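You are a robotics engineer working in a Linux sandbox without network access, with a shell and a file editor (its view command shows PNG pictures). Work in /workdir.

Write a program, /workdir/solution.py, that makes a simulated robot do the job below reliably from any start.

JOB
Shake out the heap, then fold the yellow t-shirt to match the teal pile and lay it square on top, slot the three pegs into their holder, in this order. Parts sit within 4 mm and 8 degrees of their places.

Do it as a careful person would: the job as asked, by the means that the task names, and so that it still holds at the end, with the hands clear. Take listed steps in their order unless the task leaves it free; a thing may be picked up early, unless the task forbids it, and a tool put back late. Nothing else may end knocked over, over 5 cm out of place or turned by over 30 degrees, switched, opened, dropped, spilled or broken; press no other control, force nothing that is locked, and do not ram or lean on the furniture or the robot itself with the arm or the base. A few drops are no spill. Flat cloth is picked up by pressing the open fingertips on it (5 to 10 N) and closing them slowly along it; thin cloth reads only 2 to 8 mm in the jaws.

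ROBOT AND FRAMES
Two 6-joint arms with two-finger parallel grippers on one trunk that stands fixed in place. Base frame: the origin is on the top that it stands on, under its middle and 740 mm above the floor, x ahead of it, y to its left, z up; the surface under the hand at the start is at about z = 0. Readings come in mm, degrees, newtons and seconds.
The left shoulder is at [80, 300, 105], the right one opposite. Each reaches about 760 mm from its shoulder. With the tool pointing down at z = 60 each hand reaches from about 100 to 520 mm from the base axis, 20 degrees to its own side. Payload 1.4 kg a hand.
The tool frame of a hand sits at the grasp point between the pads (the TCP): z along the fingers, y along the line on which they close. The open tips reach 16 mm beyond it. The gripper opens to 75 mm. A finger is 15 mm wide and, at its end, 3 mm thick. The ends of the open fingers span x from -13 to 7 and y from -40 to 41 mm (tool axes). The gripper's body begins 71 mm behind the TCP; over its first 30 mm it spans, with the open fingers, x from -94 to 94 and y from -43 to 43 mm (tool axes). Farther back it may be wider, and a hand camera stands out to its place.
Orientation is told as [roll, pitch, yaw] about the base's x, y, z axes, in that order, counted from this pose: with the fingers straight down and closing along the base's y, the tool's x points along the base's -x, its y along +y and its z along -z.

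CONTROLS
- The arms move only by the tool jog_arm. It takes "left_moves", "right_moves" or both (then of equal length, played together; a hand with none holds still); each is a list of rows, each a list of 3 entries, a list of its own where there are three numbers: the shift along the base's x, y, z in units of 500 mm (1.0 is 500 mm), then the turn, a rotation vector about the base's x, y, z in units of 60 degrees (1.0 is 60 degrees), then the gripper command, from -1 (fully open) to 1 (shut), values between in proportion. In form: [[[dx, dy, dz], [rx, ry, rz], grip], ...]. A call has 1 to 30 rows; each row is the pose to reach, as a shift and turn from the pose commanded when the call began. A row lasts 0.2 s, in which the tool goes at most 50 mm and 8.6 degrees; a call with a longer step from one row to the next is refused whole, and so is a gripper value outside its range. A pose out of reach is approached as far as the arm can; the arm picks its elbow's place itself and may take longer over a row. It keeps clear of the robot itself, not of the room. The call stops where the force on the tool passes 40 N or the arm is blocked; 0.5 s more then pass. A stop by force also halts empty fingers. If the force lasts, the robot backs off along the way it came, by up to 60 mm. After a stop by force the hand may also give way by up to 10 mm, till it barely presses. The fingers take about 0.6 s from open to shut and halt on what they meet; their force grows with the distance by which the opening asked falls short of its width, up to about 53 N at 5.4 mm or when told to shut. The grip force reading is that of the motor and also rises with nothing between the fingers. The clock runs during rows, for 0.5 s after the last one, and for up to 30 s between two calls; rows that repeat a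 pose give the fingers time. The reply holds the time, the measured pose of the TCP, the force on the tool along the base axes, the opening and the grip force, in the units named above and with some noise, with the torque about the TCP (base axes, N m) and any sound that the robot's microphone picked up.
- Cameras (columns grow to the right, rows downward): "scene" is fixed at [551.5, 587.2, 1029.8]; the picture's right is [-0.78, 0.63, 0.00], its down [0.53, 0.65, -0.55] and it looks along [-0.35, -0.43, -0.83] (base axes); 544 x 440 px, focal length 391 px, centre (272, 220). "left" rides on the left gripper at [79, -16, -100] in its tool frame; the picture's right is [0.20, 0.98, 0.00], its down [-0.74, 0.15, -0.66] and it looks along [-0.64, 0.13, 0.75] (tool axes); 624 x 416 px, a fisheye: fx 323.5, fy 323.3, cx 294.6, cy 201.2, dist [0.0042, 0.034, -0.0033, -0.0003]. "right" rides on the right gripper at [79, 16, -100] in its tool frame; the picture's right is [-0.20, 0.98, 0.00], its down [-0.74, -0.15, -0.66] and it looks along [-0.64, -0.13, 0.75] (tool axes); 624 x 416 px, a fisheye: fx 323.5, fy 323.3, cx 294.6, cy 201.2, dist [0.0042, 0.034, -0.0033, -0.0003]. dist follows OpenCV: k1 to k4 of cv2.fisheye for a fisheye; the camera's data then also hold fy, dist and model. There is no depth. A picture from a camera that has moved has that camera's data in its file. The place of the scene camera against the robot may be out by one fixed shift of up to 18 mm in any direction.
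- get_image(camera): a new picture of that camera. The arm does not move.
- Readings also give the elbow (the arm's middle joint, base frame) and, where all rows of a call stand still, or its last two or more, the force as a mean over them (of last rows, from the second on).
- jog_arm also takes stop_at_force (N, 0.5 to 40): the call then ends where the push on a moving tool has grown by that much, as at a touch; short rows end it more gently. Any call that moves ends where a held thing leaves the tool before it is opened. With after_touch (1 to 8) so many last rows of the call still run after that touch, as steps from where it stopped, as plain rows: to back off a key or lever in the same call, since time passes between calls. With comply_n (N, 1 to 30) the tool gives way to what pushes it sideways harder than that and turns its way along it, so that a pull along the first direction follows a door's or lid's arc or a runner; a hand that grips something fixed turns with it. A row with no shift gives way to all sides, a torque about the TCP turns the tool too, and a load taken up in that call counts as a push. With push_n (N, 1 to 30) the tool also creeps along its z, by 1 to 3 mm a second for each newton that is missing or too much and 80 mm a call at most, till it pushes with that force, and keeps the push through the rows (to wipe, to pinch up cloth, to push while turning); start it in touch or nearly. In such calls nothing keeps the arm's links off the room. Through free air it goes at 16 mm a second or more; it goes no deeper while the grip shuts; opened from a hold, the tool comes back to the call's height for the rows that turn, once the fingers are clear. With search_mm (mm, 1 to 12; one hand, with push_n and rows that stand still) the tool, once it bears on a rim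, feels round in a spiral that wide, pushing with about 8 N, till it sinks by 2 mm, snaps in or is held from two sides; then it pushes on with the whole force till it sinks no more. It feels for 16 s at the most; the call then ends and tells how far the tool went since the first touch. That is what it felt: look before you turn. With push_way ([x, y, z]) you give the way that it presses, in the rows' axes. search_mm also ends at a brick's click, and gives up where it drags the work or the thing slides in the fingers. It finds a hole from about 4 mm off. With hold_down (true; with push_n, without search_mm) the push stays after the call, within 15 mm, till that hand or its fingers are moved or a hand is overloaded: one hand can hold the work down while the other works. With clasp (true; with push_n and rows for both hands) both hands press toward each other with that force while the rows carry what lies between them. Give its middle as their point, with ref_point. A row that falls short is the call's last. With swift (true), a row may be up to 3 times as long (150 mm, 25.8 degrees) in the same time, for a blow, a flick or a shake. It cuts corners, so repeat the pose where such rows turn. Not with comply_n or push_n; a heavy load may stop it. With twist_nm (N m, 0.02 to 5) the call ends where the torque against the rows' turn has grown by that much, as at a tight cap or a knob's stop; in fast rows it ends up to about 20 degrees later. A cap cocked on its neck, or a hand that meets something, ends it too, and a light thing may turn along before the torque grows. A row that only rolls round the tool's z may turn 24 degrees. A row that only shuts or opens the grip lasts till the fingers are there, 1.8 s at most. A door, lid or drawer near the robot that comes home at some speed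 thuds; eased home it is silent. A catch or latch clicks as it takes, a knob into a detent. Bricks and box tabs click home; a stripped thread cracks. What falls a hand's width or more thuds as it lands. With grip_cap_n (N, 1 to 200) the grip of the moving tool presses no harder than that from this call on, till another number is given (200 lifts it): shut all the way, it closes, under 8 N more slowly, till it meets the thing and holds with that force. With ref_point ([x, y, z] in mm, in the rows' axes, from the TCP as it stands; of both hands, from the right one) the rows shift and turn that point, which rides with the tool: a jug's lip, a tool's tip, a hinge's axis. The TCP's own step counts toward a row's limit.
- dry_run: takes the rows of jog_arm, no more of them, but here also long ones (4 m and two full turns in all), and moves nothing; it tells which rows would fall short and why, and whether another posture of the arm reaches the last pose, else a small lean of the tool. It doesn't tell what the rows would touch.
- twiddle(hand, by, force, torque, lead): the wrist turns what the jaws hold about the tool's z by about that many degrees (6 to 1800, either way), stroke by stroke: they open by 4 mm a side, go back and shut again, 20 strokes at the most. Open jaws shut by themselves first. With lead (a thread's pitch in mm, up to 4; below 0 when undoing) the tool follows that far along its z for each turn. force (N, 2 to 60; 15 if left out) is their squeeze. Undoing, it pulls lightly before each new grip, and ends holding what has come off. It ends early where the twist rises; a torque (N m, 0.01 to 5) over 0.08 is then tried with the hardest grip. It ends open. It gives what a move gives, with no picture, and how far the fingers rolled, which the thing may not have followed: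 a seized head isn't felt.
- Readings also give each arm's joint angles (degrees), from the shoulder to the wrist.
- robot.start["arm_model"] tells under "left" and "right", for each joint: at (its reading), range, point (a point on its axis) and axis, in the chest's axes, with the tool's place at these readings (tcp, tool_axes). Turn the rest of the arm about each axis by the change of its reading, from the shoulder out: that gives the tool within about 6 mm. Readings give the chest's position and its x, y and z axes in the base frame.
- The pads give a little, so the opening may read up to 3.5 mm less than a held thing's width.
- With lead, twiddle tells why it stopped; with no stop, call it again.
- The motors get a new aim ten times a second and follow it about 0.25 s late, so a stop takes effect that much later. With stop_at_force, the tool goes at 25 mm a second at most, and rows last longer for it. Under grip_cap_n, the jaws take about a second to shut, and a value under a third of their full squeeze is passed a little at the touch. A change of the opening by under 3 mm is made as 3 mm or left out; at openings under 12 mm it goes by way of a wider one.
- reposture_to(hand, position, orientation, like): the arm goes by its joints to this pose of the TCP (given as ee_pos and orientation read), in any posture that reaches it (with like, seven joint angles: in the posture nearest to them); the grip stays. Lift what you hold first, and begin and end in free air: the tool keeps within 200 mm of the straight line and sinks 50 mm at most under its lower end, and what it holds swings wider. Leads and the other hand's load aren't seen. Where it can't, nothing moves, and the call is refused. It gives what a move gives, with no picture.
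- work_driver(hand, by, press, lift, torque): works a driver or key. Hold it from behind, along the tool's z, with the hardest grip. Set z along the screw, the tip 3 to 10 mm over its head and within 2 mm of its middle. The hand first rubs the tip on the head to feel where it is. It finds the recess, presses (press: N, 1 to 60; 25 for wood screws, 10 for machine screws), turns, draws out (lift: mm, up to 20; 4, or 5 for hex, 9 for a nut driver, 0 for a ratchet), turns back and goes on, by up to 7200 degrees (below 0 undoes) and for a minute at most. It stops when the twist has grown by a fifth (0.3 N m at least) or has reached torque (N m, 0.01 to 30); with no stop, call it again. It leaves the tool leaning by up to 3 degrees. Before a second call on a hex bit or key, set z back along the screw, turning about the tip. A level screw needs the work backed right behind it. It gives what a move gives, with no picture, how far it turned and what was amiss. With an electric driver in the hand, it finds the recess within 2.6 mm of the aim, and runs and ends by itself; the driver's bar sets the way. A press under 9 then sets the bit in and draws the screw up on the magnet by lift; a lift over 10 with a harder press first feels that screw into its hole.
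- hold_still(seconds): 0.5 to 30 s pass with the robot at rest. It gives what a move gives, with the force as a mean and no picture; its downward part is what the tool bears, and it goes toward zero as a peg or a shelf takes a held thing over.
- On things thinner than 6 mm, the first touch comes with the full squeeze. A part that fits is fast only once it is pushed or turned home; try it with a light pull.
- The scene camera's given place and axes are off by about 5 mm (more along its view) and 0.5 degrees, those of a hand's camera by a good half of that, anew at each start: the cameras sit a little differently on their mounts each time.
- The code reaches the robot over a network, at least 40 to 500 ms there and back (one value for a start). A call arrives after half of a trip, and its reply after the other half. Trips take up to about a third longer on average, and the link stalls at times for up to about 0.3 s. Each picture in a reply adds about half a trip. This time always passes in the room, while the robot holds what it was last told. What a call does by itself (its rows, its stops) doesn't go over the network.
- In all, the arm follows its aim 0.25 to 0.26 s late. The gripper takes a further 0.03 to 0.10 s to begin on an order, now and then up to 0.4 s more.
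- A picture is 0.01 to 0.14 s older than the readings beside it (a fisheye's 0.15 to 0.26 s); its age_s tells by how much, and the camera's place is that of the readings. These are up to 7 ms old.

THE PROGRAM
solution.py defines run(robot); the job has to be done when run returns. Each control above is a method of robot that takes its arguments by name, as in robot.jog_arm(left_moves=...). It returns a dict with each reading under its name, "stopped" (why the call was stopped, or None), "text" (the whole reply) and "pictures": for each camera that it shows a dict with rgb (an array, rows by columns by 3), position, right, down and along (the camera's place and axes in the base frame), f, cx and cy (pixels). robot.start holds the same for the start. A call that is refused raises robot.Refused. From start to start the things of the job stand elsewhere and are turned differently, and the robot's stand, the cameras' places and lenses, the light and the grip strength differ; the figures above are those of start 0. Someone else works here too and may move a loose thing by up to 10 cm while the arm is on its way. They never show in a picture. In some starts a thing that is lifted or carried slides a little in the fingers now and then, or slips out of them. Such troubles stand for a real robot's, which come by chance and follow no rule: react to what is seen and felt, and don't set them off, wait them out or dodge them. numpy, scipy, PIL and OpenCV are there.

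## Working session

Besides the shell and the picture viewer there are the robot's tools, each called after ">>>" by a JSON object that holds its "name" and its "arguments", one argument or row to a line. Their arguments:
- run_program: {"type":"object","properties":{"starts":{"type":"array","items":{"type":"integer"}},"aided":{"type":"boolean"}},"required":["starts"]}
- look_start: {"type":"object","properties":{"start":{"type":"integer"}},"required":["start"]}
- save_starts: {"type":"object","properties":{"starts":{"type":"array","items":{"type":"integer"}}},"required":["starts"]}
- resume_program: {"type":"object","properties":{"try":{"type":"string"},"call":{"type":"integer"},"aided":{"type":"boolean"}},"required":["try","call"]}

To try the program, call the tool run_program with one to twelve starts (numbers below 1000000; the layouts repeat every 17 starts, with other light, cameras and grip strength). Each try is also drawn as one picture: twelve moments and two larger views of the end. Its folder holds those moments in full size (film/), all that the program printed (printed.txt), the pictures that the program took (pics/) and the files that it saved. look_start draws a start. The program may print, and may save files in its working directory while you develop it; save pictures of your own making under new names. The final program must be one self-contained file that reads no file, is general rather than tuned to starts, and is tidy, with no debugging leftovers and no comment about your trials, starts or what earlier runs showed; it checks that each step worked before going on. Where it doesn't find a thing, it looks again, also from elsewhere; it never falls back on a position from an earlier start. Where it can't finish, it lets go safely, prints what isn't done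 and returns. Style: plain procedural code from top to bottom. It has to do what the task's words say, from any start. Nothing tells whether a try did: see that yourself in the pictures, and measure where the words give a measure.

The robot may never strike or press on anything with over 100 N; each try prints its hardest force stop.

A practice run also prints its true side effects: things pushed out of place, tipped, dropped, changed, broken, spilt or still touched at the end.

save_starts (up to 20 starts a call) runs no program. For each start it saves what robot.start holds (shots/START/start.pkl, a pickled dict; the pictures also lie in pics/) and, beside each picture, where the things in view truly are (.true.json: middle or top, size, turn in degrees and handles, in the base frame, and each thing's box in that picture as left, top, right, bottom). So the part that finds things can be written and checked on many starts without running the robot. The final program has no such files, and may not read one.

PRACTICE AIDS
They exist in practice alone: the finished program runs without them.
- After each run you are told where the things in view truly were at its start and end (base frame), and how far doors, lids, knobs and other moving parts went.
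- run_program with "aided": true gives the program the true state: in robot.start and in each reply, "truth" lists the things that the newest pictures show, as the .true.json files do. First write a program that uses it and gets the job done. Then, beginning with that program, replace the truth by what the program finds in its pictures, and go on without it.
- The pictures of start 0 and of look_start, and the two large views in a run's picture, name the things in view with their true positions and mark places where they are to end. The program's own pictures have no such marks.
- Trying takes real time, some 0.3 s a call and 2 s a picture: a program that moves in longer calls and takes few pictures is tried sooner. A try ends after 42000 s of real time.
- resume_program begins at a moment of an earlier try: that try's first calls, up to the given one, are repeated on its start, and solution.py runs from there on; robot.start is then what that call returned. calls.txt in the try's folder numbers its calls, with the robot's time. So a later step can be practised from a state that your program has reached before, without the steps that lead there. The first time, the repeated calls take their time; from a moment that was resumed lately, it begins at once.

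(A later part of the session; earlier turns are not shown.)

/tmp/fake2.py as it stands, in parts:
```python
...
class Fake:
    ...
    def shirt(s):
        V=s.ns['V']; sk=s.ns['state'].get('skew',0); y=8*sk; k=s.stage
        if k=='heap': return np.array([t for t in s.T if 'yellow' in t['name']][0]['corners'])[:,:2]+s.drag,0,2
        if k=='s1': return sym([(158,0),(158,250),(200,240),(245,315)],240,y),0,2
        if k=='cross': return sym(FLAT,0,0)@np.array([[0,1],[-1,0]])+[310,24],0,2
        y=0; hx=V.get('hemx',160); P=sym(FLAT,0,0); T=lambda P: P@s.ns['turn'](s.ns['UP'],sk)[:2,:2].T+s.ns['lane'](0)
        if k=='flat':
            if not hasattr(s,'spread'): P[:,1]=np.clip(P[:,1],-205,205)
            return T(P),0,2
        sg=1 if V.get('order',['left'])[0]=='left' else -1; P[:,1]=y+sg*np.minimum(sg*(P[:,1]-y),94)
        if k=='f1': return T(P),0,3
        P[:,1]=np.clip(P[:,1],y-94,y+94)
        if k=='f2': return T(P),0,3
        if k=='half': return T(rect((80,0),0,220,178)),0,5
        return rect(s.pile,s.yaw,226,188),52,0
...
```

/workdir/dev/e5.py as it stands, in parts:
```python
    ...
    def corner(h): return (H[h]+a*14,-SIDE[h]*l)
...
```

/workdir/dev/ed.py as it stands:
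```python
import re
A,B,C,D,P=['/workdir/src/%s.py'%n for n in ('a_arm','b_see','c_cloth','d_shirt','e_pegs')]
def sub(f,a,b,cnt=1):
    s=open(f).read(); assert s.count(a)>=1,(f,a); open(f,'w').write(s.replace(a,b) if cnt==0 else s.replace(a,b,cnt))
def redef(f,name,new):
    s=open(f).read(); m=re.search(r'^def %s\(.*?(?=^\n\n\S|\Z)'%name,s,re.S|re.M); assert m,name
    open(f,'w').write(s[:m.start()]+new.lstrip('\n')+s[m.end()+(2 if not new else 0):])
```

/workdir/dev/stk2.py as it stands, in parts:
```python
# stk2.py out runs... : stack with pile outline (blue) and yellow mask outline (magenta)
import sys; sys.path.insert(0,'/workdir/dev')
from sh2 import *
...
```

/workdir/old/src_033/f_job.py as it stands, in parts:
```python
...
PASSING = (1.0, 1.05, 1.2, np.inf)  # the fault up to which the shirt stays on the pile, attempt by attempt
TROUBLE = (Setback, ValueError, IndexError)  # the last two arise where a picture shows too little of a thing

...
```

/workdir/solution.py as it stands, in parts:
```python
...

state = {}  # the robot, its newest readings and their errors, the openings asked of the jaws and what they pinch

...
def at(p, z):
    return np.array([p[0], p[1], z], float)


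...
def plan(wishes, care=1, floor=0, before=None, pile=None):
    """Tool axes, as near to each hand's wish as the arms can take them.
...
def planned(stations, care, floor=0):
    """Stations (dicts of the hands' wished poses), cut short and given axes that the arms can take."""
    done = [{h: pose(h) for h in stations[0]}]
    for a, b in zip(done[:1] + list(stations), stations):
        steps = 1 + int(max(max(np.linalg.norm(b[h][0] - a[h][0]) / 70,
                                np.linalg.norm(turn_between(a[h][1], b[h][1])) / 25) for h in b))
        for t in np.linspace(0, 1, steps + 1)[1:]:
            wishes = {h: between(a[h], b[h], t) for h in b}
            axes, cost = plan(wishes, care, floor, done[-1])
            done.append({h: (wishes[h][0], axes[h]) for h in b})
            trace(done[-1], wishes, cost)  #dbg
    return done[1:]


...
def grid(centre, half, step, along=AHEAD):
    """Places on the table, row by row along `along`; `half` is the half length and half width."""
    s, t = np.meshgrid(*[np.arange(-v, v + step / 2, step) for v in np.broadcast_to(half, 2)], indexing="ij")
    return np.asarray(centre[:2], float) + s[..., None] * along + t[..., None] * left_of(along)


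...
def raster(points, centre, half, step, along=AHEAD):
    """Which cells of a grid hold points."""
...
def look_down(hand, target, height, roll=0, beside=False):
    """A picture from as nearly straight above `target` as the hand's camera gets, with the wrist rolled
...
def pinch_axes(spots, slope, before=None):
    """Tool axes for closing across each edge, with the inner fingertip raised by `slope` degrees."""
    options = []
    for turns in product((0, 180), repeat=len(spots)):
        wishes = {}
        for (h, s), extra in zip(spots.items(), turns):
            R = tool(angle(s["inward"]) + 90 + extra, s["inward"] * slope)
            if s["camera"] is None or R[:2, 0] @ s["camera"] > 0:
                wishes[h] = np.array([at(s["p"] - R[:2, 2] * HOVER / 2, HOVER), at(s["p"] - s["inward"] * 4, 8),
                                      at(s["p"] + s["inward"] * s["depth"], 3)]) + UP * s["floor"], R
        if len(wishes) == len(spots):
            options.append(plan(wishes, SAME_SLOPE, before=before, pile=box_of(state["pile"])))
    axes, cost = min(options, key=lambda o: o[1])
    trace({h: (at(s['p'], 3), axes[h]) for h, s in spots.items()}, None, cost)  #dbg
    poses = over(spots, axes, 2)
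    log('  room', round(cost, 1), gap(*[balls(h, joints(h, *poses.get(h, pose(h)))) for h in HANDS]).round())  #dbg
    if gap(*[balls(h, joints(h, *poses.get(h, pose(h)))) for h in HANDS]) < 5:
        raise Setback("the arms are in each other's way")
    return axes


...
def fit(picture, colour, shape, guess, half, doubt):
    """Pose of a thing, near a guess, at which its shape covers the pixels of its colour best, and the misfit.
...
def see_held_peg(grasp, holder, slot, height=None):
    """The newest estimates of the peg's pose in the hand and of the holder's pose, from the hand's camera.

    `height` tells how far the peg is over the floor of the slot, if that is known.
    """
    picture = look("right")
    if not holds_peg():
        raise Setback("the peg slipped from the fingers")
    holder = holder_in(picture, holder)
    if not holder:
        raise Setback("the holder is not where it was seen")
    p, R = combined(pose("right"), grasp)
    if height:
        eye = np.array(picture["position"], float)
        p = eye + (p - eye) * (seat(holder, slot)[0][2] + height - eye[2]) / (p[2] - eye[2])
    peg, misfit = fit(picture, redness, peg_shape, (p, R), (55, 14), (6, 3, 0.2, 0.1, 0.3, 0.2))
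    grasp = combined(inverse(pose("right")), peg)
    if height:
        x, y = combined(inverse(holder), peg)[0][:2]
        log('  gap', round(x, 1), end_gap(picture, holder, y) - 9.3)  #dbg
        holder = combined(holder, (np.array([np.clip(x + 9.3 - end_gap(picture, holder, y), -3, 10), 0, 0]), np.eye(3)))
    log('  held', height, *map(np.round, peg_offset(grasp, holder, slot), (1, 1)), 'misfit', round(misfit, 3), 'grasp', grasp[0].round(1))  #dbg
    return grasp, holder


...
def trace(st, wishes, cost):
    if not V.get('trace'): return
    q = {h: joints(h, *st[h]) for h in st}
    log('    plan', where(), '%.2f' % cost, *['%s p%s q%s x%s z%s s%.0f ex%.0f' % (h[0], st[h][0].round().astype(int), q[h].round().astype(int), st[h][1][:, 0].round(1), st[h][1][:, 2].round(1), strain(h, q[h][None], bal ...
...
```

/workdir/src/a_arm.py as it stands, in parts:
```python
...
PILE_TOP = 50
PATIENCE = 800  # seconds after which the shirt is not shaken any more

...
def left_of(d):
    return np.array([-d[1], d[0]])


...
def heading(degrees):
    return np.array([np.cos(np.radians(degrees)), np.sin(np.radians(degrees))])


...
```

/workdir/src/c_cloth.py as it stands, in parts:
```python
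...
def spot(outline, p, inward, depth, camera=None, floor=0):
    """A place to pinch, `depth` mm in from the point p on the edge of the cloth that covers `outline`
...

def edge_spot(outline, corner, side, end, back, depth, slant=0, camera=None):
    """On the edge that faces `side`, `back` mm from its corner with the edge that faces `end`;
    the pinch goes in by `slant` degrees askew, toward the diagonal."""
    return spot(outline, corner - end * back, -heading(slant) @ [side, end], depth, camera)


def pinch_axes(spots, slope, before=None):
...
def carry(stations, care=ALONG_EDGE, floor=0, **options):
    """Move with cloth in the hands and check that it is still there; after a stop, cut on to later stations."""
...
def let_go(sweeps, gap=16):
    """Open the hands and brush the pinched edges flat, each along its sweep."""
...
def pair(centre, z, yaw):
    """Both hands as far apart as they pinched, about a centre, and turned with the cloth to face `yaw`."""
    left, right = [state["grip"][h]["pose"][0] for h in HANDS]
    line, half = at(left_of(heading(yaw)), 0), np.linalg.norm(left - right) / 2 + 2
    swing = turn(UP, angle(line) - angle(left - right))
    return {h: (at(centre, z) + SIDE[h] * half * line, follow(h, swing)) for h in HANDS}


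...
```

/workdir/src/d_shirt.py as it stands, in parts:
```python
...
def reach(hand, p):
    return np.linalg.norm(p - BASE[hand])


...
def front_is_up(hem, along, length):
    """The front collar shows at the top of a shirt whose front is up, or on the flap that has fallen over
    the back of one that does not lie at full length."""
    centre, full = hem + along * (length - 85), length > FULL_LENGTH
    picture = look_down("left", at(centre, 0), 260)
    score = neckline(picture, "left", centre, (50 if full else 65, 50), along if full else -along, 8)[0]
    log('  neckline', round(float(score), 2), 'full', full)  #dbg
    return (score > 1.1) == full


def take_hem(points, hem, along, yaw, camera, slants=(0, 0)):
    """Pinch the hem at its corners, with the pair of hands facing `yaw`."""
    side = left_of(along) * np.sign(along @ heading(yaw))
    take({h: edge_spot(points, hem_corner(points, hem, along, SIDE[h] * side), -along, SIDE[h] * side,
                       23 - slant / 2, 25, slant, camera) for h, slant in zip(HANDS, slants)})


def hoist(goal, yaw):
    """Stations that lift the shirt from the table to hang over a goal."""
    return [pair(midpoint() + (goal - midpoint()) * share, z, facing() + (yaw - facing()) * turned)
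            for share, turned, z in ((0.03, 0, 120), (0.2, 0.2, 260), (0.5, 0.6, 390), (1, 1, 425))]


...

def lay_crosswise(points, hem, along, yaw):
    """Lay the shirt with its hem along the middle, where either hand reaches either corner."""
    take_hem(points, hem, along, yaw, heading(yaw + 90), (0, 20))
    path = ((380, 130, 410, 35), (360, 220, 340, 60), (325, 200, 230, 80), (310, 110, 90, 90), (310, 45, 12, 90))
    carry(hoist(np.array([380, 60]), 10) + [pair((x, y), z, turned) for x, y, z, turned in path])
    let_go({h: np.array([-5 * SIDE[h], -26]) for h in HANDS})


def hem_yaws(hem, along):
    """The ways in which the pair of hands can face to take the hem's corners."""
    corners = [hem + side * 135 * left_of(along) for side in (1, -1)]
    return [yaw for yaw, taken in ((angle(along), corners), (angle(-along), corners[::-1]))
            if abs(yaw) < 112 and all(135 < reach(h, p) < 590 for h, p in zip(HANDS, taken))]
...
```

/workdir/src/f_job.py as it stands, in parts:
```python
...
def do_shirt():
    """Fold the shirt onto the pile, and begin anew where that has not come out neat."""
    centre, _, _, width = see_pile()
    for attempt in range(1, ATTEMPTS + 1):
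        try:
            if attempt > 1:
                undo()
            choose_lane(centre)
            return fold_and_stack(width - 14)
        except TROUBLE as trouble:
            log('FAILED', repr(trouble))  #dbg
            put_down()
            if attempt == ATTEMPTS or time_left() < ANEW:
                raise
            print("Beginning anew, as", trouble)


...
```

View /tmp/a.png

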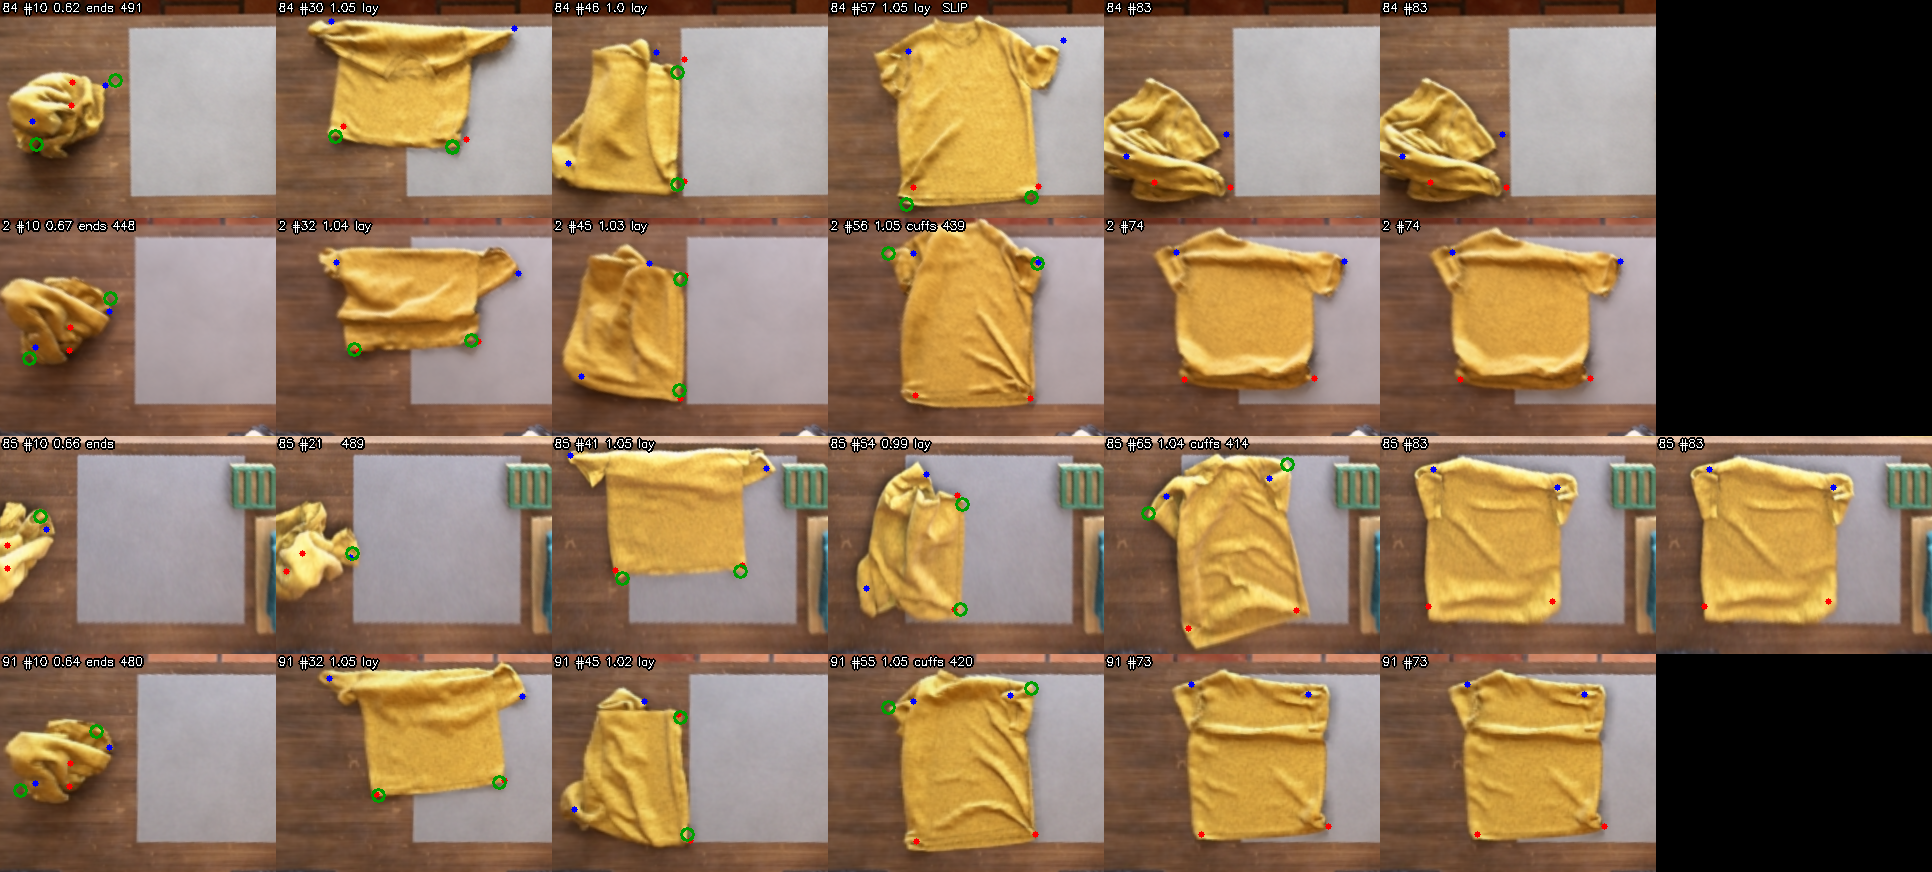

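```bash
cd /workdir; sed -n '/^#64 /,/^#81 /p' runs/039_start84/log.txt | grep -vE "fly|TRUTH" | cut -c1-200; for d in runs/03[3-9]_*; do [ -f $d/log.txt ] && echo "$(basename $d | sed 's/_start/_/') $(grep -E 'neckline' $d/log.txt | awk '{printf "%s%s ", $2, substr($4,1,1)}')"; done | awk 'NF>1' | paste -sd'|' | fold -w 230
```

```text
#64 do_shirt.fold_and_stack.shake_out t 117.7 wall 1360  
    left [138.4 124.1  60.2] err [ 1. -1.  1.] [7.3, 13.7, -84.9] F [-0.2, -3.0, 0.2] w 39.5
    right [ 187.5 -168.    62.8] err [ 0. -0.  1.] [2.1, 38.9, -4.1] F [0.0, 0.3, -1.7] w 38.9
  refine left [119. 162.] guess [ 15. -30.] shift [ 15. -32.] agreed 0.97
    snap -1
  refine right [ 137. -138.] guess [ 12. -18.] shift [ 12. -18.] agreed 0.97
    snap -1
#67 do_shirt.fold_and_stack.shake_out t 119.4 wall 1370  
    left [139.8 129.1   7.1] err [ 1. -0.  1.] [6.5, 13.0, -85.6] F [-1.1, 0.7, 2.1] w 39.5
    right [ 168.2 -169.7    9.4] err [-1. -4.  1.] [2.5, 38.7, -3.5] F [0.5, -0.4, 1.6] w 38.9
#68 do_shirt.fold_and_stack.shake_out t 122.0 wall 1416  
    left [156.7 136.4   1.5] err [-3.  6. -4.] [6.5, 14.6, -85.3] F [-4.2, 1.1, 6.1] w 2.3
    right [ 165.9 -151.7    7.8] err [-4. -1. -1.] [1.8, 40.6, -4.6] F [1.9, -3.3, 10.8] w 0.0
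MISS ['right']
#69 do_shirt.fold_and_stack.shake_out t 124.1 wall 1459  
    right [ 145.3 -158.6   58.5] err [ 3.  3. -9.] [2.7, 38.7, -3.4] F [1.6, 0.0, -1.5] w 16.0
  room 1.5 [87.]
#70 do_shirt.fold_and_stack.shake_out t 125.6 wall 1490  
    right [ 192.4 -167.5   62.2] err [-0.  1.  1.] [1.9, 39.3, -5.8] F [-2.5, 0.1, -1.0] w 46.0
  refine right [ 136. -139.] guess [ 12. -18.] shift [  2. -10.] agreed 0.97
    snap -1
  room 1.6 [78.]
#72 do_shirt.fold_and_stack.shake_out t 127.1 wall 1522  
    right [ 166.8 -160.8   11.6] err [ 1. -1.  3.] [2.8, 38.6, 0.5] F [-0.7, 0.9, 1.6] w 46.0
#73 do_shirt.fold_and_stack.shake_out t 130.3 wall 1595  
    right [ 163.1 -141.6    7.4] err [-4. -4. -4.] [1.3, 40.2, -0.2] F [-0.1, -3.2, 8.0] w 0.0
MISS ['right']
#74 do_shirt.fold_and_stack.shake_out t 132.4 wall 1639  
    right [ 144.8 -149.6   58.1] err [ 6.  2. -9.] [3.6, 37.9, 1.5] F [-0.7, -0.5, -1.9] w 16.0
  room 1.6 [78.]
#75 do_shirt.fold_and_stack.shake_out t 133.9 wall 1663  
    right [ 189.7 -158.6   62.8] err [-0.  3.  1.] [2.6, 39.0, -0.4] F [-2.9, -1.8, 0.7] w 52.9
  refine right [ 135. -139.] guess [  2. -10.] shift [-8. -5.] agreed 0.97
    snap 3
  room 1.7 [70.]
#77 do_shirt.fold_and_stack.shake_out t 135.3 wall 1689  
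    right [ 163.9 -158.2   11.3] err [-1. -4.  3.] [1.0, 39.2, -0.8] F [1.0, -0.7, 1.3] w 52.9
#78 do_shirt.fold_and_stack.shake_out t 139.1 wall 1759  
    right [ 160.5 -134.1    8.9] err [-4. -2. -2.] [-0.3, 40.8, -2.1] F [0.0, -3.1, 8.3] w 1.3
#79 do_shirt.fold_and_stack.shake_out t 147.8 wall 1897  
    left [251.9 275.8 345.7] err [ 2. -6. -5.] [46.7, -39.0, -59.6] F [-1.0, -0.5, -2.1] w 2.3
    right [480.  133.2 344.5] err [ 4.  3. -6.] [76.4, -2.9, -22.1] F [-1.0, -0.4, 1.1] w 0.0
#80 do_shirt.fold_and_stack.shake_out t 151.7 wall 1955  
    left [173.6  41.3   8.1] err [ 1. -4. -4.] [-1.9, -2.2, 1.1] F [-1.4, 3.4, 1.0] w 2.1
    right [451.7  47.9   7.2] err [ 4.  3. -5.] [18.2, -13.8, 18.5] F [1.0, 0.8, 0.6] w 0.0
SETBACK Setback('the cloth slipped from the fingers')
#81 do_shirt.fold_and_stack.shake_out t 153.7 wall 1985  
033_0 0.4F 0.44T |033_1 1.73F 0.33T 0.73F |033_10 0.35F 0.34T |033_11 0.37F 0.36T 2.04F 0.33T |033_15 1.92F 0.32T |033_2 0.38F 0.4T 0.34F 0.41T |033_3 0.46F 0.46T 0.33F |033_4 1.39F 0.31T 1.74F 1.49T 1.14T |033_6 0.47F 0.43T 0.39T
 0.37F 0.73T |033_7 0.44F 0.41T 0.6F 0.4T 0.39T |033_8 1.94F 0.38T |033_9 0.35F 0.37T |034_14 0.4F 0.32T |034_18 1.96F 0.31T |034_2 0.37F 0.35T |034_25 1.85F 0.41T 0.4F 0.5F |034_29 0.53F 0.52T |034_32 1.91F 0.43T |034_33 0.32F 0.
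28F 0.43T 0.27F |034_5 2.24F 0.37T |035_46 2.43F 0.35T |035_47 3.93F 0.31T 0.36F 0.57T 0.58F 0.39T 0.29T |035_50 1.27F 0.3T 0.4F 0.45F 1.13T |035_51 0.4F 0.33T 0.59F 0.5T 1.01F |035_54 0.41F 0.38T 0.42F 0.5F 0.35T 0.36F |035_57 0.
38F 0.35T 0.4F 0.69F 0.56T 0.38F 2.17T |035_58 0.43F 0.33F 1.0T 0.44F 1.8T 1.51T |035_59 0.64F 1.67T 0.45T 0.42F 0.5T 0.35F 0.4T 0.59F |035_60 0.37F 0.34T |035_61 0.41F 0.4T 0.22F 1.2F 0.38F |035_62 0.39F 0.38T 0.77F 0.38F 1.13T |
035_65 0.35F 0.28T 0.37F 0.34T |038_68 0.38F 0.47T 0.37T 0.92F 0.37T |038_70 0.47F |038_71 0.38F 0.37T |038_73 0.34F 0.35T 0.36F 0.58T 0.35T |038_75 0.32F 1.43T 0.51T |038_76 1.75F 0.36T 0.61F 0.41T |038_77 0.4F 0.4T 0.31F 0.36T |
038_79 0.38F 0.34T 0.43F 0.34T |038_80 3.56F 0.3T 0.35F 1.61T 1.65T |038_81 1.81F 0.37T 0.47F 0.44T 0.37T |038_82 0.42F 0.6F 0.39F 1.3F 0.51F |038_83 2.22F 0.33T 0.37F 0.5T 0.34T |039_2 0.36F 0.33T |039_60 0.39F 0.34T |039_70 0.33
F 0.43T |039_75 0.39F 0.48T |039_77 0.38F 0.44T |039_80 3.15F 0.31T |039_82 0.35F 0.54T |039_84 0.95F 1.33T |039_85 0.36F 1.02T |039_86 1.66F 0.35T |039_88 0.32F 0.31T |039_91 0.34F 0.58T 
```

```bash
cd /workdir; cat > /tmp/cw.py <<'EOF'
import numpy as np, warnings; warnings.simplefilter('ignore')
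g={}; exec(''.join(open('/workdir/src/%s.py'%n).read() for n in ('a_arm','b_see','c_cloth','d_shirt')),g)
costs=[]; g['trace']=lambda a,b,c:costs.append(c); g['log']=lambda *a:None
S=g['state']; S.update(readings={'left_ee_pos':[100,600,150],'right_ee_pos':[100,-600,150],'left_orientation':[0,0,0],'right_orientation':[0,0,0]},errors={k:0*v[0] for k,v in g['ERRORS'].items()},pile=g['grid']((280,-490),(108,88),4).reshape(-1,2))
A=g['AHEAD']; L=g['left_of'](A)
for hx,hy in ((140,0),(170,0),(200,0),(230,0),(260,0),(200,60),(260,60),(200,100)):
    hem=np.array([hx,hy],float)
    sp={h:g['edge_spot'](None,hem+g['SIDE'][h]*160*L,-A,g['SIDE'][h]*L,23-s/2,25,s,L) for h,s in zip(g['HANDS'],(0,20))}
    sp={h:dict(s,p=s['seen']) for h,s in sp.items()}
    ax=g['pinch_axes'](sp,6)
    print(hx,hy,round(costs[-1],2),{h:g['Rot'].from_matrix(R@g['TOOL_DOWN']).as_euler('xyz',degrees=True).round().tolist() for h,R in ax.items()})
EOF
python /tmp/cw.py
```

```text
140 0 1.66 {'left': [6.0, 16.0, -88.0], 'right': [0.0, 40.0, -5.0]}
170 0 1.14 {'left': [6.0, 12.0, -88.0], 'right': [1.0, 39.0, -18.0]}
200 0 0.69 {'left': [6.0, 7.0, -89.0], 'right': [4.0, 39.0, -30.0]}
230 0 0.37 {'left': [6.0, 0.0, -90.0], 'right': [5.0, 38.0, -42.0]}
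260 0 0.11 {'left': [6.0, 0.0, -90.0], 'right': [3.0, -21.0, -68.0]}
200 60 0.81 {'left': [1.0, 17.0, -53.0], 'right': [2.0, -14.0, -54.0]}
260 60 0.02 {'left': [5.0, 10.0, -86.0], 'right': [6.0, 0.0, -70.0]}
200 100 0.41 {'left': [4.0, 33.0, -62.0], 'right': [5.0, 3.0, -59.0]}
```

```bash
cd /workdir; cat >> /tmp/cw.py <<'EOF'
print()
for hx,hy in ((140,0),(170,0),(200,0),(230,0),(200,60)):
  hem=np.array([hx,hy],float)
  for sl in (45,70,90):
    sp={h:g['edge_spot'](None,hem+g['SIDE'][h]*160*L,-A,g['SIDE'][h]*L,23-s/2,25,s,L if s<60 else None) for h,s in zip(g['HANDS'],(0,min(sl,45)))}
    if sl>45: sp['right']=g['edge_spot'](None,hem-160*L,-L,-A,23-(90-sl)/2,25,90-sl,-A)
    sp={h:dict(s,p=s['seen']) for h,s in sp.items()}
    ax=g['pinch_axes'](sp,6)
    print(hx,hy,sl,round(costs[-1],2),{h:g['Rot'].from_matrix(R@g['TOOL_DOWN']).as_euler('xyz',degrees=True).round().tolist() for h,R in ax.items()})
EOF
python /tmp/cw.py | tail -15; grep -h -B8 "WAY lay" runs/03[89]_*/log.txt | grep -E "^  hem" | awk '{print $2,$3,$4,$5}' | tr '\n' ';' | cut -c1-2500
```

```text
140 0 45 0.97 {'left': [6.0, 16.0, -88.0], 'right': [2.0, 39.0, 2.0]}
140 0 70 0.29 {'left': [6.0, 16.0, -88.0], 'right': [6.0, 38.0, 1.0]}
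140 0 90 0.12 {'left': [6.0, 16.0, -88.0], 'right': [7.0, 31.0, 6.0]}
170 0 45 0.54 {'left': [6.0, 12.0, -88.0], 'right': [4.0, 39.0, -12.0]}
170 0 70 0.14 {'left': [6.0, 12.0, -88.0], 'right': [7.0, 35.0, -10.0]}
170 0 90 0.05 {'left': [6.0, 12.0, -88.0], 'right': [6.0, 19.0, 4.0]}
200 0 45 0.26 {'left': [6.0, 7.0, -89.0], 'right': [6.0, 38.0, -24.0]}
200 0 70 0.05 {'left': [6.0, 7.0, -89.0], 'right': [6.0, 20.0, -15.0]}
200 0 90 0.01 {'left': [6.0, 7.0, -89.0], 'right': [6.0, 7.0, 1.0]}
230 0 45 0.11 {'left': [6.0, 0.0, -90.0], 'right': [6.0, 28.0, -34.0]}
230 0 70 0.0 {'left': [6.0, 0.0, -90.0], 'right': [6.0, 6.0, -19.0]}
230 0 90 0.0 {'left': [6.0, 0.0, -90.0], 'right': [6.0, 0.0, -0.0]}
200 60 45 0.23 {'left': [6.0, 28.0, -79.0], 'right': [5.0, 24.0, -30.0]}
200 60 70 0.1 {'left': [6.0, 29.0, -81.0], 'right': [6.0, 2.0, -19.0]}
200 60 90 0.1 {'left': [6.0, 29.0, -81.0], 'right': [6.0, 7.0, -1.0]}
[275. 35.] 0.0 1.9;[299. 10.] 88.0 88.3;[188. 45.] 0.0 -1.5;[187. 96.] 0.0 2.6;[520. 82.] -180.0 178.2;[174. 107.] -4.0 -4.1;[337. 40.] -8.0 -8.1;[263. -51.] 4.0 3.1;[306. 11.] 84.0 86.6;[277. 20.] 4.0 5.0;[307. 34.] 92.0 91.8;[528. 0.] -180.0 177.7;[214. 11.] -4.0 -5.7;[ 344. -109.] 16.0;[313. 36.] 84.0 87.4;[149. 2.] -8.0 -5.3;[301. 29.] 84.0 86.0;[283. 38.] 0.0 -3.3;[549. -9.] -180.0 176.0;[185. -1.] -8.0 -7.7;[214. 7.] -4.0 -4.7;[260. 9.] 0.0 -3.6;[336. 12.] 88.0 91.3;[223. -27.] -4.0 -4.5;[522. 10.] -180.0 173.6;[235. 11.] 0.0 -1.1;[288. -41.] 4.0 6.9;[321. 32.] 88.0 89.7;[529. 11.] -180.0 178.8;[182. -3.] 4.0 3.0;[197. -21.] 0.0 0.4;[262. 78.] 0.0 0.7;[522. 98.] -180.0 179.8;[230. 101.] 0.0 -1.5;[149. 24.] 8.0 9.2;[152. 33.] 4.0 6.4;[312. 27.] -4.0 -5.0;[538. 11.] -180.0 178.5;[213. -2.] -4.0 -5.1;[272. 31.] 8.0 6.6;[301. 30.] 88.0 89.1;[305. 44.] 84.0 83.4;[242. 9.]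 16.0 16.4;[205. 13.] 16.0 16.8;[355. -62.] 24.0 25.0;[290. 25.] 0.0 -1.4;[523. 34.] -180.0 177.5;[211. 46.] -12.0 -11.8;[305. 27.] 4.0 4.6;[329. 43.] 88.0 89.4;[287. -8.] 0.0 1.7;[324. 5.] 92.0 90.0;[270. -43.] 4.0 3.3;[316. 13.] 88.0 89.4;[266. -21.] 0.0 0.8;[311. 18.] 88.0 88.9;[293. -44.] 0.0 2.4;[308. 13.] 88.0 90.7;[258. 76.] 0.0 0.7;[270. 27.] 8.0 7.8;[294. 24.] 84.0 86.1;[271. 72.] -8.0 -5.7;[301. 50.] 88.0 89.7;[129. 18.] 0.0 2.5;[277. 43.] 4.0 3.6;[318. 30.] 84.0 88.2;[273. 34.] -4.0 -1.6;[264. -22.] 4.0 5.4;[318. 31.] 88.0 88.8;[285. -36.] 4.0 6.0;[317. 33.] 92.0 93.4;
```

```bash
cd /workdir; cat > /tmp/fx2.py <<'EOF'
import sys; sys.path.insert(0,'/workdir/dev')
from ed import *
F='/workdir/src/f_job.py'
redef(C,'edge_spot','''
def edge_spot(outline, corner, side, end, back, depth, slant=0, camera=None):
    """On the edge that faces `side`, `back` mm from its corner with the edge that faces `end` (on that other edge,
    if negative); the pinch goes in by `slant` degrees askew, toward the diagonal."""
    return spot(outline, corner - end * max(back, 0) + side * min(back, 0), -heading(slant) @ [side, end], depth, camera)
''')
redef(D,'lay_crosswise','''
def lay_crosswise(points, hem, along, yaw):
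    """Lay the shirt with its hem along the middle, where either hand reaches either corner.

    The right hand takes its corner from the side if that lies too near its shoulder.
    """
    slant = 20 if reach("right", hem - 160 * left_of(heading(yaw))) > 222 else 90
    take_hem(points, hem, along, yaw, heading(yaw + 90 + slant / 2), (0, slant))
    path = ((380, 130, 410, 35), (360, 220, 340, 60), (325, 200, 230, 80), (310, 110, 90, 90), (310, 45, 12, 90))
    carry(hoist(np.array([380, 60]), 10) + [pair((x, y), z, turned) for x, y, z, turned in path])
    let_go({"left": 26 * heading(-101), "right": 26 * heading(slant - 99)})
''')
sub(D,"return (score > 1.1) == full","return score > 1.1 if full else score < 0.9")
sub(F,"width - 14","width - 17")
sub(A,"TROUBLE = (Setback, ValueError, IndexError)  # the last two arise where a picture shows too little of a thing","TROUBLE = (Setback, ValueError, IndexError, cv2.error)  # the others arise where a picture shows too little of a thing")
EOF
python /tmp/fx2.py
cat > dev/clean.py <<'EOF'
import re,ast,sys
head='''"""Shake out the yellow t-shirt, fold it onto the teal pile, then slot the three pegs into their holder.

Lengths are in mm and angles in degrees, in the base frame unless a function says otherwise.
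"""
'''
parts=[]
for n in 'a_arm b_see c_cloth d_shirt e_pegs f_job'.split():
    parts.append('\n'.join(l for l in open('/workdir/src/%s.py'%n).read().split('\n') if not l.endswith('#dbg')).strip('\n'))
s=head+'\n\n\n'.join(parts)+'\n'
open(sys.argv[1],'w').write(s)
t=ast.parse(s); names=[n.id for n in ast.walk(t) if isinstance(n,ast.Name) and isinstance(n.ctx,ast.Load)]
for n in t.body:
    for d in ([n.name] if isinstance(n,(ast.FunctionDef,ast.ClassDef)) else [x.id for a in getattr(n,'targets',[]) for x in ast.walk(a) if isinstance(x,ast.Name)]):
        if d not in names and d!='run': print('unused',d)
    if isinstance(n,ast.FunctionDef):
        ld={x.id for x in ast.walk(n) if isinstance(x,ast.Name) and isinstance(x.ctx,ast.Load)}
        for v in {x.id for x in ast.walk(n) if isinstance(x,ast.Name) and isinstance(x.ctx,ast.Store)}|{a.arg for a in n.args.args}:
            if v not in ld and v!='_': print('unused local',n.name,v)
import builtins
defined={x.id for x in ast.walk(t) if isinstance(x,ast.Name) and isinstance(x.ctx,ast.Store)}|{x.name for x in ast.walk(t) if isinstance(x,(ast.FunctionDef,ast.ClassDef,ast.ExceptHandler))}|{x.arg for x in ast.walk(t) if isinstance(x,ast.arg)}|{(a.asname or a.name) for x in ast.walk(t) if isinstance(x,(ast.Import,ast.ImportFrom)) for a in x.names}
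print('undefined',set(names)-defined-set(dir(builtins)))
for i,l in enumerate(s.split('\n'),1):
    if len(l)>120 or l!=l.rstrip(): print(i,len(l),l)
print(s.count('\n'),'lines', 'triple blanks',len(re.findall(r'\n\n\n\n',s)))
EOF
python dev/clean.py /tmp/clean.py; for d in runs/038_start{68,73,79}; do grep -A1 -E "SHIRT END|JOB END" $d/log.txt | grep -oE "END [0-9.]+|t [0-9.]+ wall [0-9]+" | tr '\n' ' '; echo; done
```

```text
unused SAME_FACING
unused local planned cost
unused local teal step
unused local pinch_axes cost
unused local green step
unused local red step
unused local see_held_peg misfit
undefined set()
569 121     picture, places, rough = look_down("right", at(centre, z), 330), grid(centre, 280, 2), raster(points, centre, 280, 2)
704 121     return spot(outline, corner - end * max(back, 0) + side * min(back, 0), -heading(slant) @ [side, end], depth, camera)
1595 121     """Take a peg by its middle, at the first of these heights over the ground that works; gives its pose in the hand."""
1602 123         peg, misfit = min((fit(picture, redness, peg_shape, guess, (55, 16), (8, 5, 1, 0.3, 0.5, 8)) for guess in guesses),
1809 lines triple blanks 0
END 424.5 t 425.9 wall 5324 END 541.6 
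END 351.9 t 353.8 wall 3995 END 561.9 
END 302.9 END 417.4 
```

```bash
cd /workdir; cat > /tmp/fx3.py <<'EOF'
import sys,re; sys.path.insert(0,'/workdir/dev')
from ed import *
s=open(A).read(); open(A,'w').write(re.sub(r'SAME_FACING = .*\n','',s))
sub(A,"axes, cost = plan(wishes, care, floor, done[-1])","axes, _ = plan(wishes, care, floor, done[-1])")
sub(A,"trace(done[-1], wishes, cost)","trace(done[-1], wishes, _)")
sub(C,"axes, cost = min(options, key=lambda o: o[1])","axes, _ = min(options, key=lambda o: o[1])")
sub(C,"None, cost)  #dbg","None, _)  #dbg"); sub(C,"round(cost, 1)","round(_, 1)")
sub(P,"peg, misfit = fit(picture, redness, peg_shape, (p, R), (55, 14)","peg, _ = fit(picture, redness, peg_shape, (p, R), (55, 14)")
sub(P,"(1, 1)), 'misfit', round(misfit, 3)","(1, 1)), 'misfit', round(_, 3)")
sub(B,'''    picture, places, rough = look_down("right", at(centre, z), 330), grid(centre, 280, 2), raster(points, centre, 280, 2)
''','''    picture = look_down("right", at(centre, z), 330)
    places, rough = grid(centre, 280, 2), raster(points, centre, 280, 2)
''')
sub(C,'''    return spot(outline, corner - end * max(back, 0) + side * min(back, 0), -heading(slant) @ [side, end], depth, camera)
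''','''    p = corner - end * max(back, 0) + side * min(back, 0)
    return spot(outline, p, -heading(slant) @ [side, end], depth, camera)
''')
sub(P,'''"""Take a peg by its middle, at the first of these heights over the ground that works; gives its pose in the hand."""''','''"""Take a peg by its middle, at the first of these heights that works; gives its pose in the hand."""''')
sub(P,'''        peg, misfit = min((fit(picture, redness, peg_shape, guess, (55, 16), (8, 5, 1, 0.3, 0.5, 8)) for guess in guesses),
                          key=lambda found: found[1])
''','''        fits = [fit(picture, redness, peg_shape, guess, (55, 16), (8, 5, 1, 0.3, 0.5, 8)) for guess in guesses]
        peg, misfit = min(fits, key=lambda found: found[1])
''')
sub(A,"state = {}  # the robot, its newest readings and their errors, the openings asked of the jaws and what they pinch","# The robot, its newest readings and their errors, the openings asked of the jaws and what they pinch,\n# and what has been seen of the pile, the lane and the holder.\nstate = {}")
EOF
python /tmp/fx3.py; python dev/clean.py solution.py; grep -nE "log\(|trace\(|keep\(|note\(|truth|open\(" solution.py
sed 's#/tmp/fk#/tmp/fk2#g; s#(245,315)\],240,y)#(245,315)],150,y)#' src/fake.py > /tmp/fake2.py
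(python src/fake.py 12 1 > /tmp/f1.txt 2>&1 &) ; python /tmp/fake2.py 3 0 2>&1 | cut -c1-300; sleep 5; cut -c1-300 /tmp/f1.txt
```

```text
unused local teal step
unused local green step
unused local red step
undefined set()
1812 lines triple blanks 0
605:    shade = np.log(view[..., 1] + view[..., 2] + 20)
958:    shade = np.log(top_view(state["scene"], places, 5)[..., :2].sum(-1) + 20)
962:    signs = np.log([np.abs(bulges).mean() + misfit / 20, creases.mean(), seams.mean()])
Done: the shirt
Done: the pegs
calibration errors [-1  0  7] [0 0 8] [0 1 7] [0 0 8] [0 1 2] [-1 -1  6] [ 1  0 12] [-1  1  4] [-2  0  5] [-2 -1  4] [-1  1  4] [-1  0  2] [-1  1  3] [-1  2  4]
END 3 277.1 cpu 31 bad [] gap [(153.4, 24, 66, 108), (156.7, 27, 69, 54), (168.7, 27, 75, 54), (182.1, 10, 61, 106), (185.4, 15, 64, 54), (213.7, 17, 240, 42), (216.4, 12, 80, 41), (256.4, 10, 76, 99), (260.9, 20, 72, 34), (264.2, 27, 112, 49)]
Not done: the shirt - the shirt does not come to lie flat
Done: the pegs
calibration errors [-3 -1 -1] [-3  1 -1] [-2  2  0] [-3  1 -2] [-3  3 -3] [-3  1  0] [-1  2 -5] [ 8 -2  5] [8 1 8] [6 7 6] [ 8 -1  9] [3 6 6] [9 0 5] [ 3 -7  5]
END 0 827.1 cpu 105 bad [(59.7, 'right', [185.0, 238.0, 92.0], [62.0, 75.0, 9.0, 83.0, 43.0, 49.0]), (64.0, 'right', [171.0, 245.0, 36.0], [64.0, 74.0, 22.0, 72.0, 40.0, 61.0]), (65.3, 'right', [171.0, 245.0, 36.0], [64.0, 74.0, 22.0, 72.0, 40.0, 61.0]), (90.2, 'right', [185.0, 238.0, 92.0], [62.0, 
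Done: the shirt
Done: the pegs
calibration errors [ 0 -1  2] [-1 -2  2] [-1 -1  2] [ 0 -2  2] [ 0 -2  2] [ 0 -2  2] [-2 -1  4] [-1  0  0] [0 0 1] [ 0 -1  1] [-1 -1  1] [-1 -3 -3] [-2 -1  0] [-1  1  0]
END 12 260.4 cpu 27 bad [] gap []
Done: the shirt
Done: the pegs
calibration errors [0 0 0] [0 0 0] [0 0 0] [0 0 0] [0 0 0] [0 0 0] [ 0  0 -1] [-1  1  1] [-1  1  2] [-1  0  1] [-1  1  1] [-1 -1 -1] [-2  1  2] [0 2 1]
END 1 262.2 cpu 27 bad [] gap [(241.2, 27, 77, 106)]
```

```bash
cd /workdir; sed -i 's/^PATIENCE = 800 /PATIENCE = 1000 /' src/a_arm.py; python dev/clean.py solution.py | tail -2; grep -n "^PATIENCE" solution.py; python -c "
ns={}; exec(open('/workdir/solution.py').read(),ns); print('ok', ns['run'])"; cp -r src old/src_040; cp solution.py old/solution_040.py
```

```text
undefined set()
1812 lines triple blanks 0
40:PATIENCE = 1000  # seconds after which the shirt is not shaken any more
ok <function run at 0x7f18d33776a0>
```

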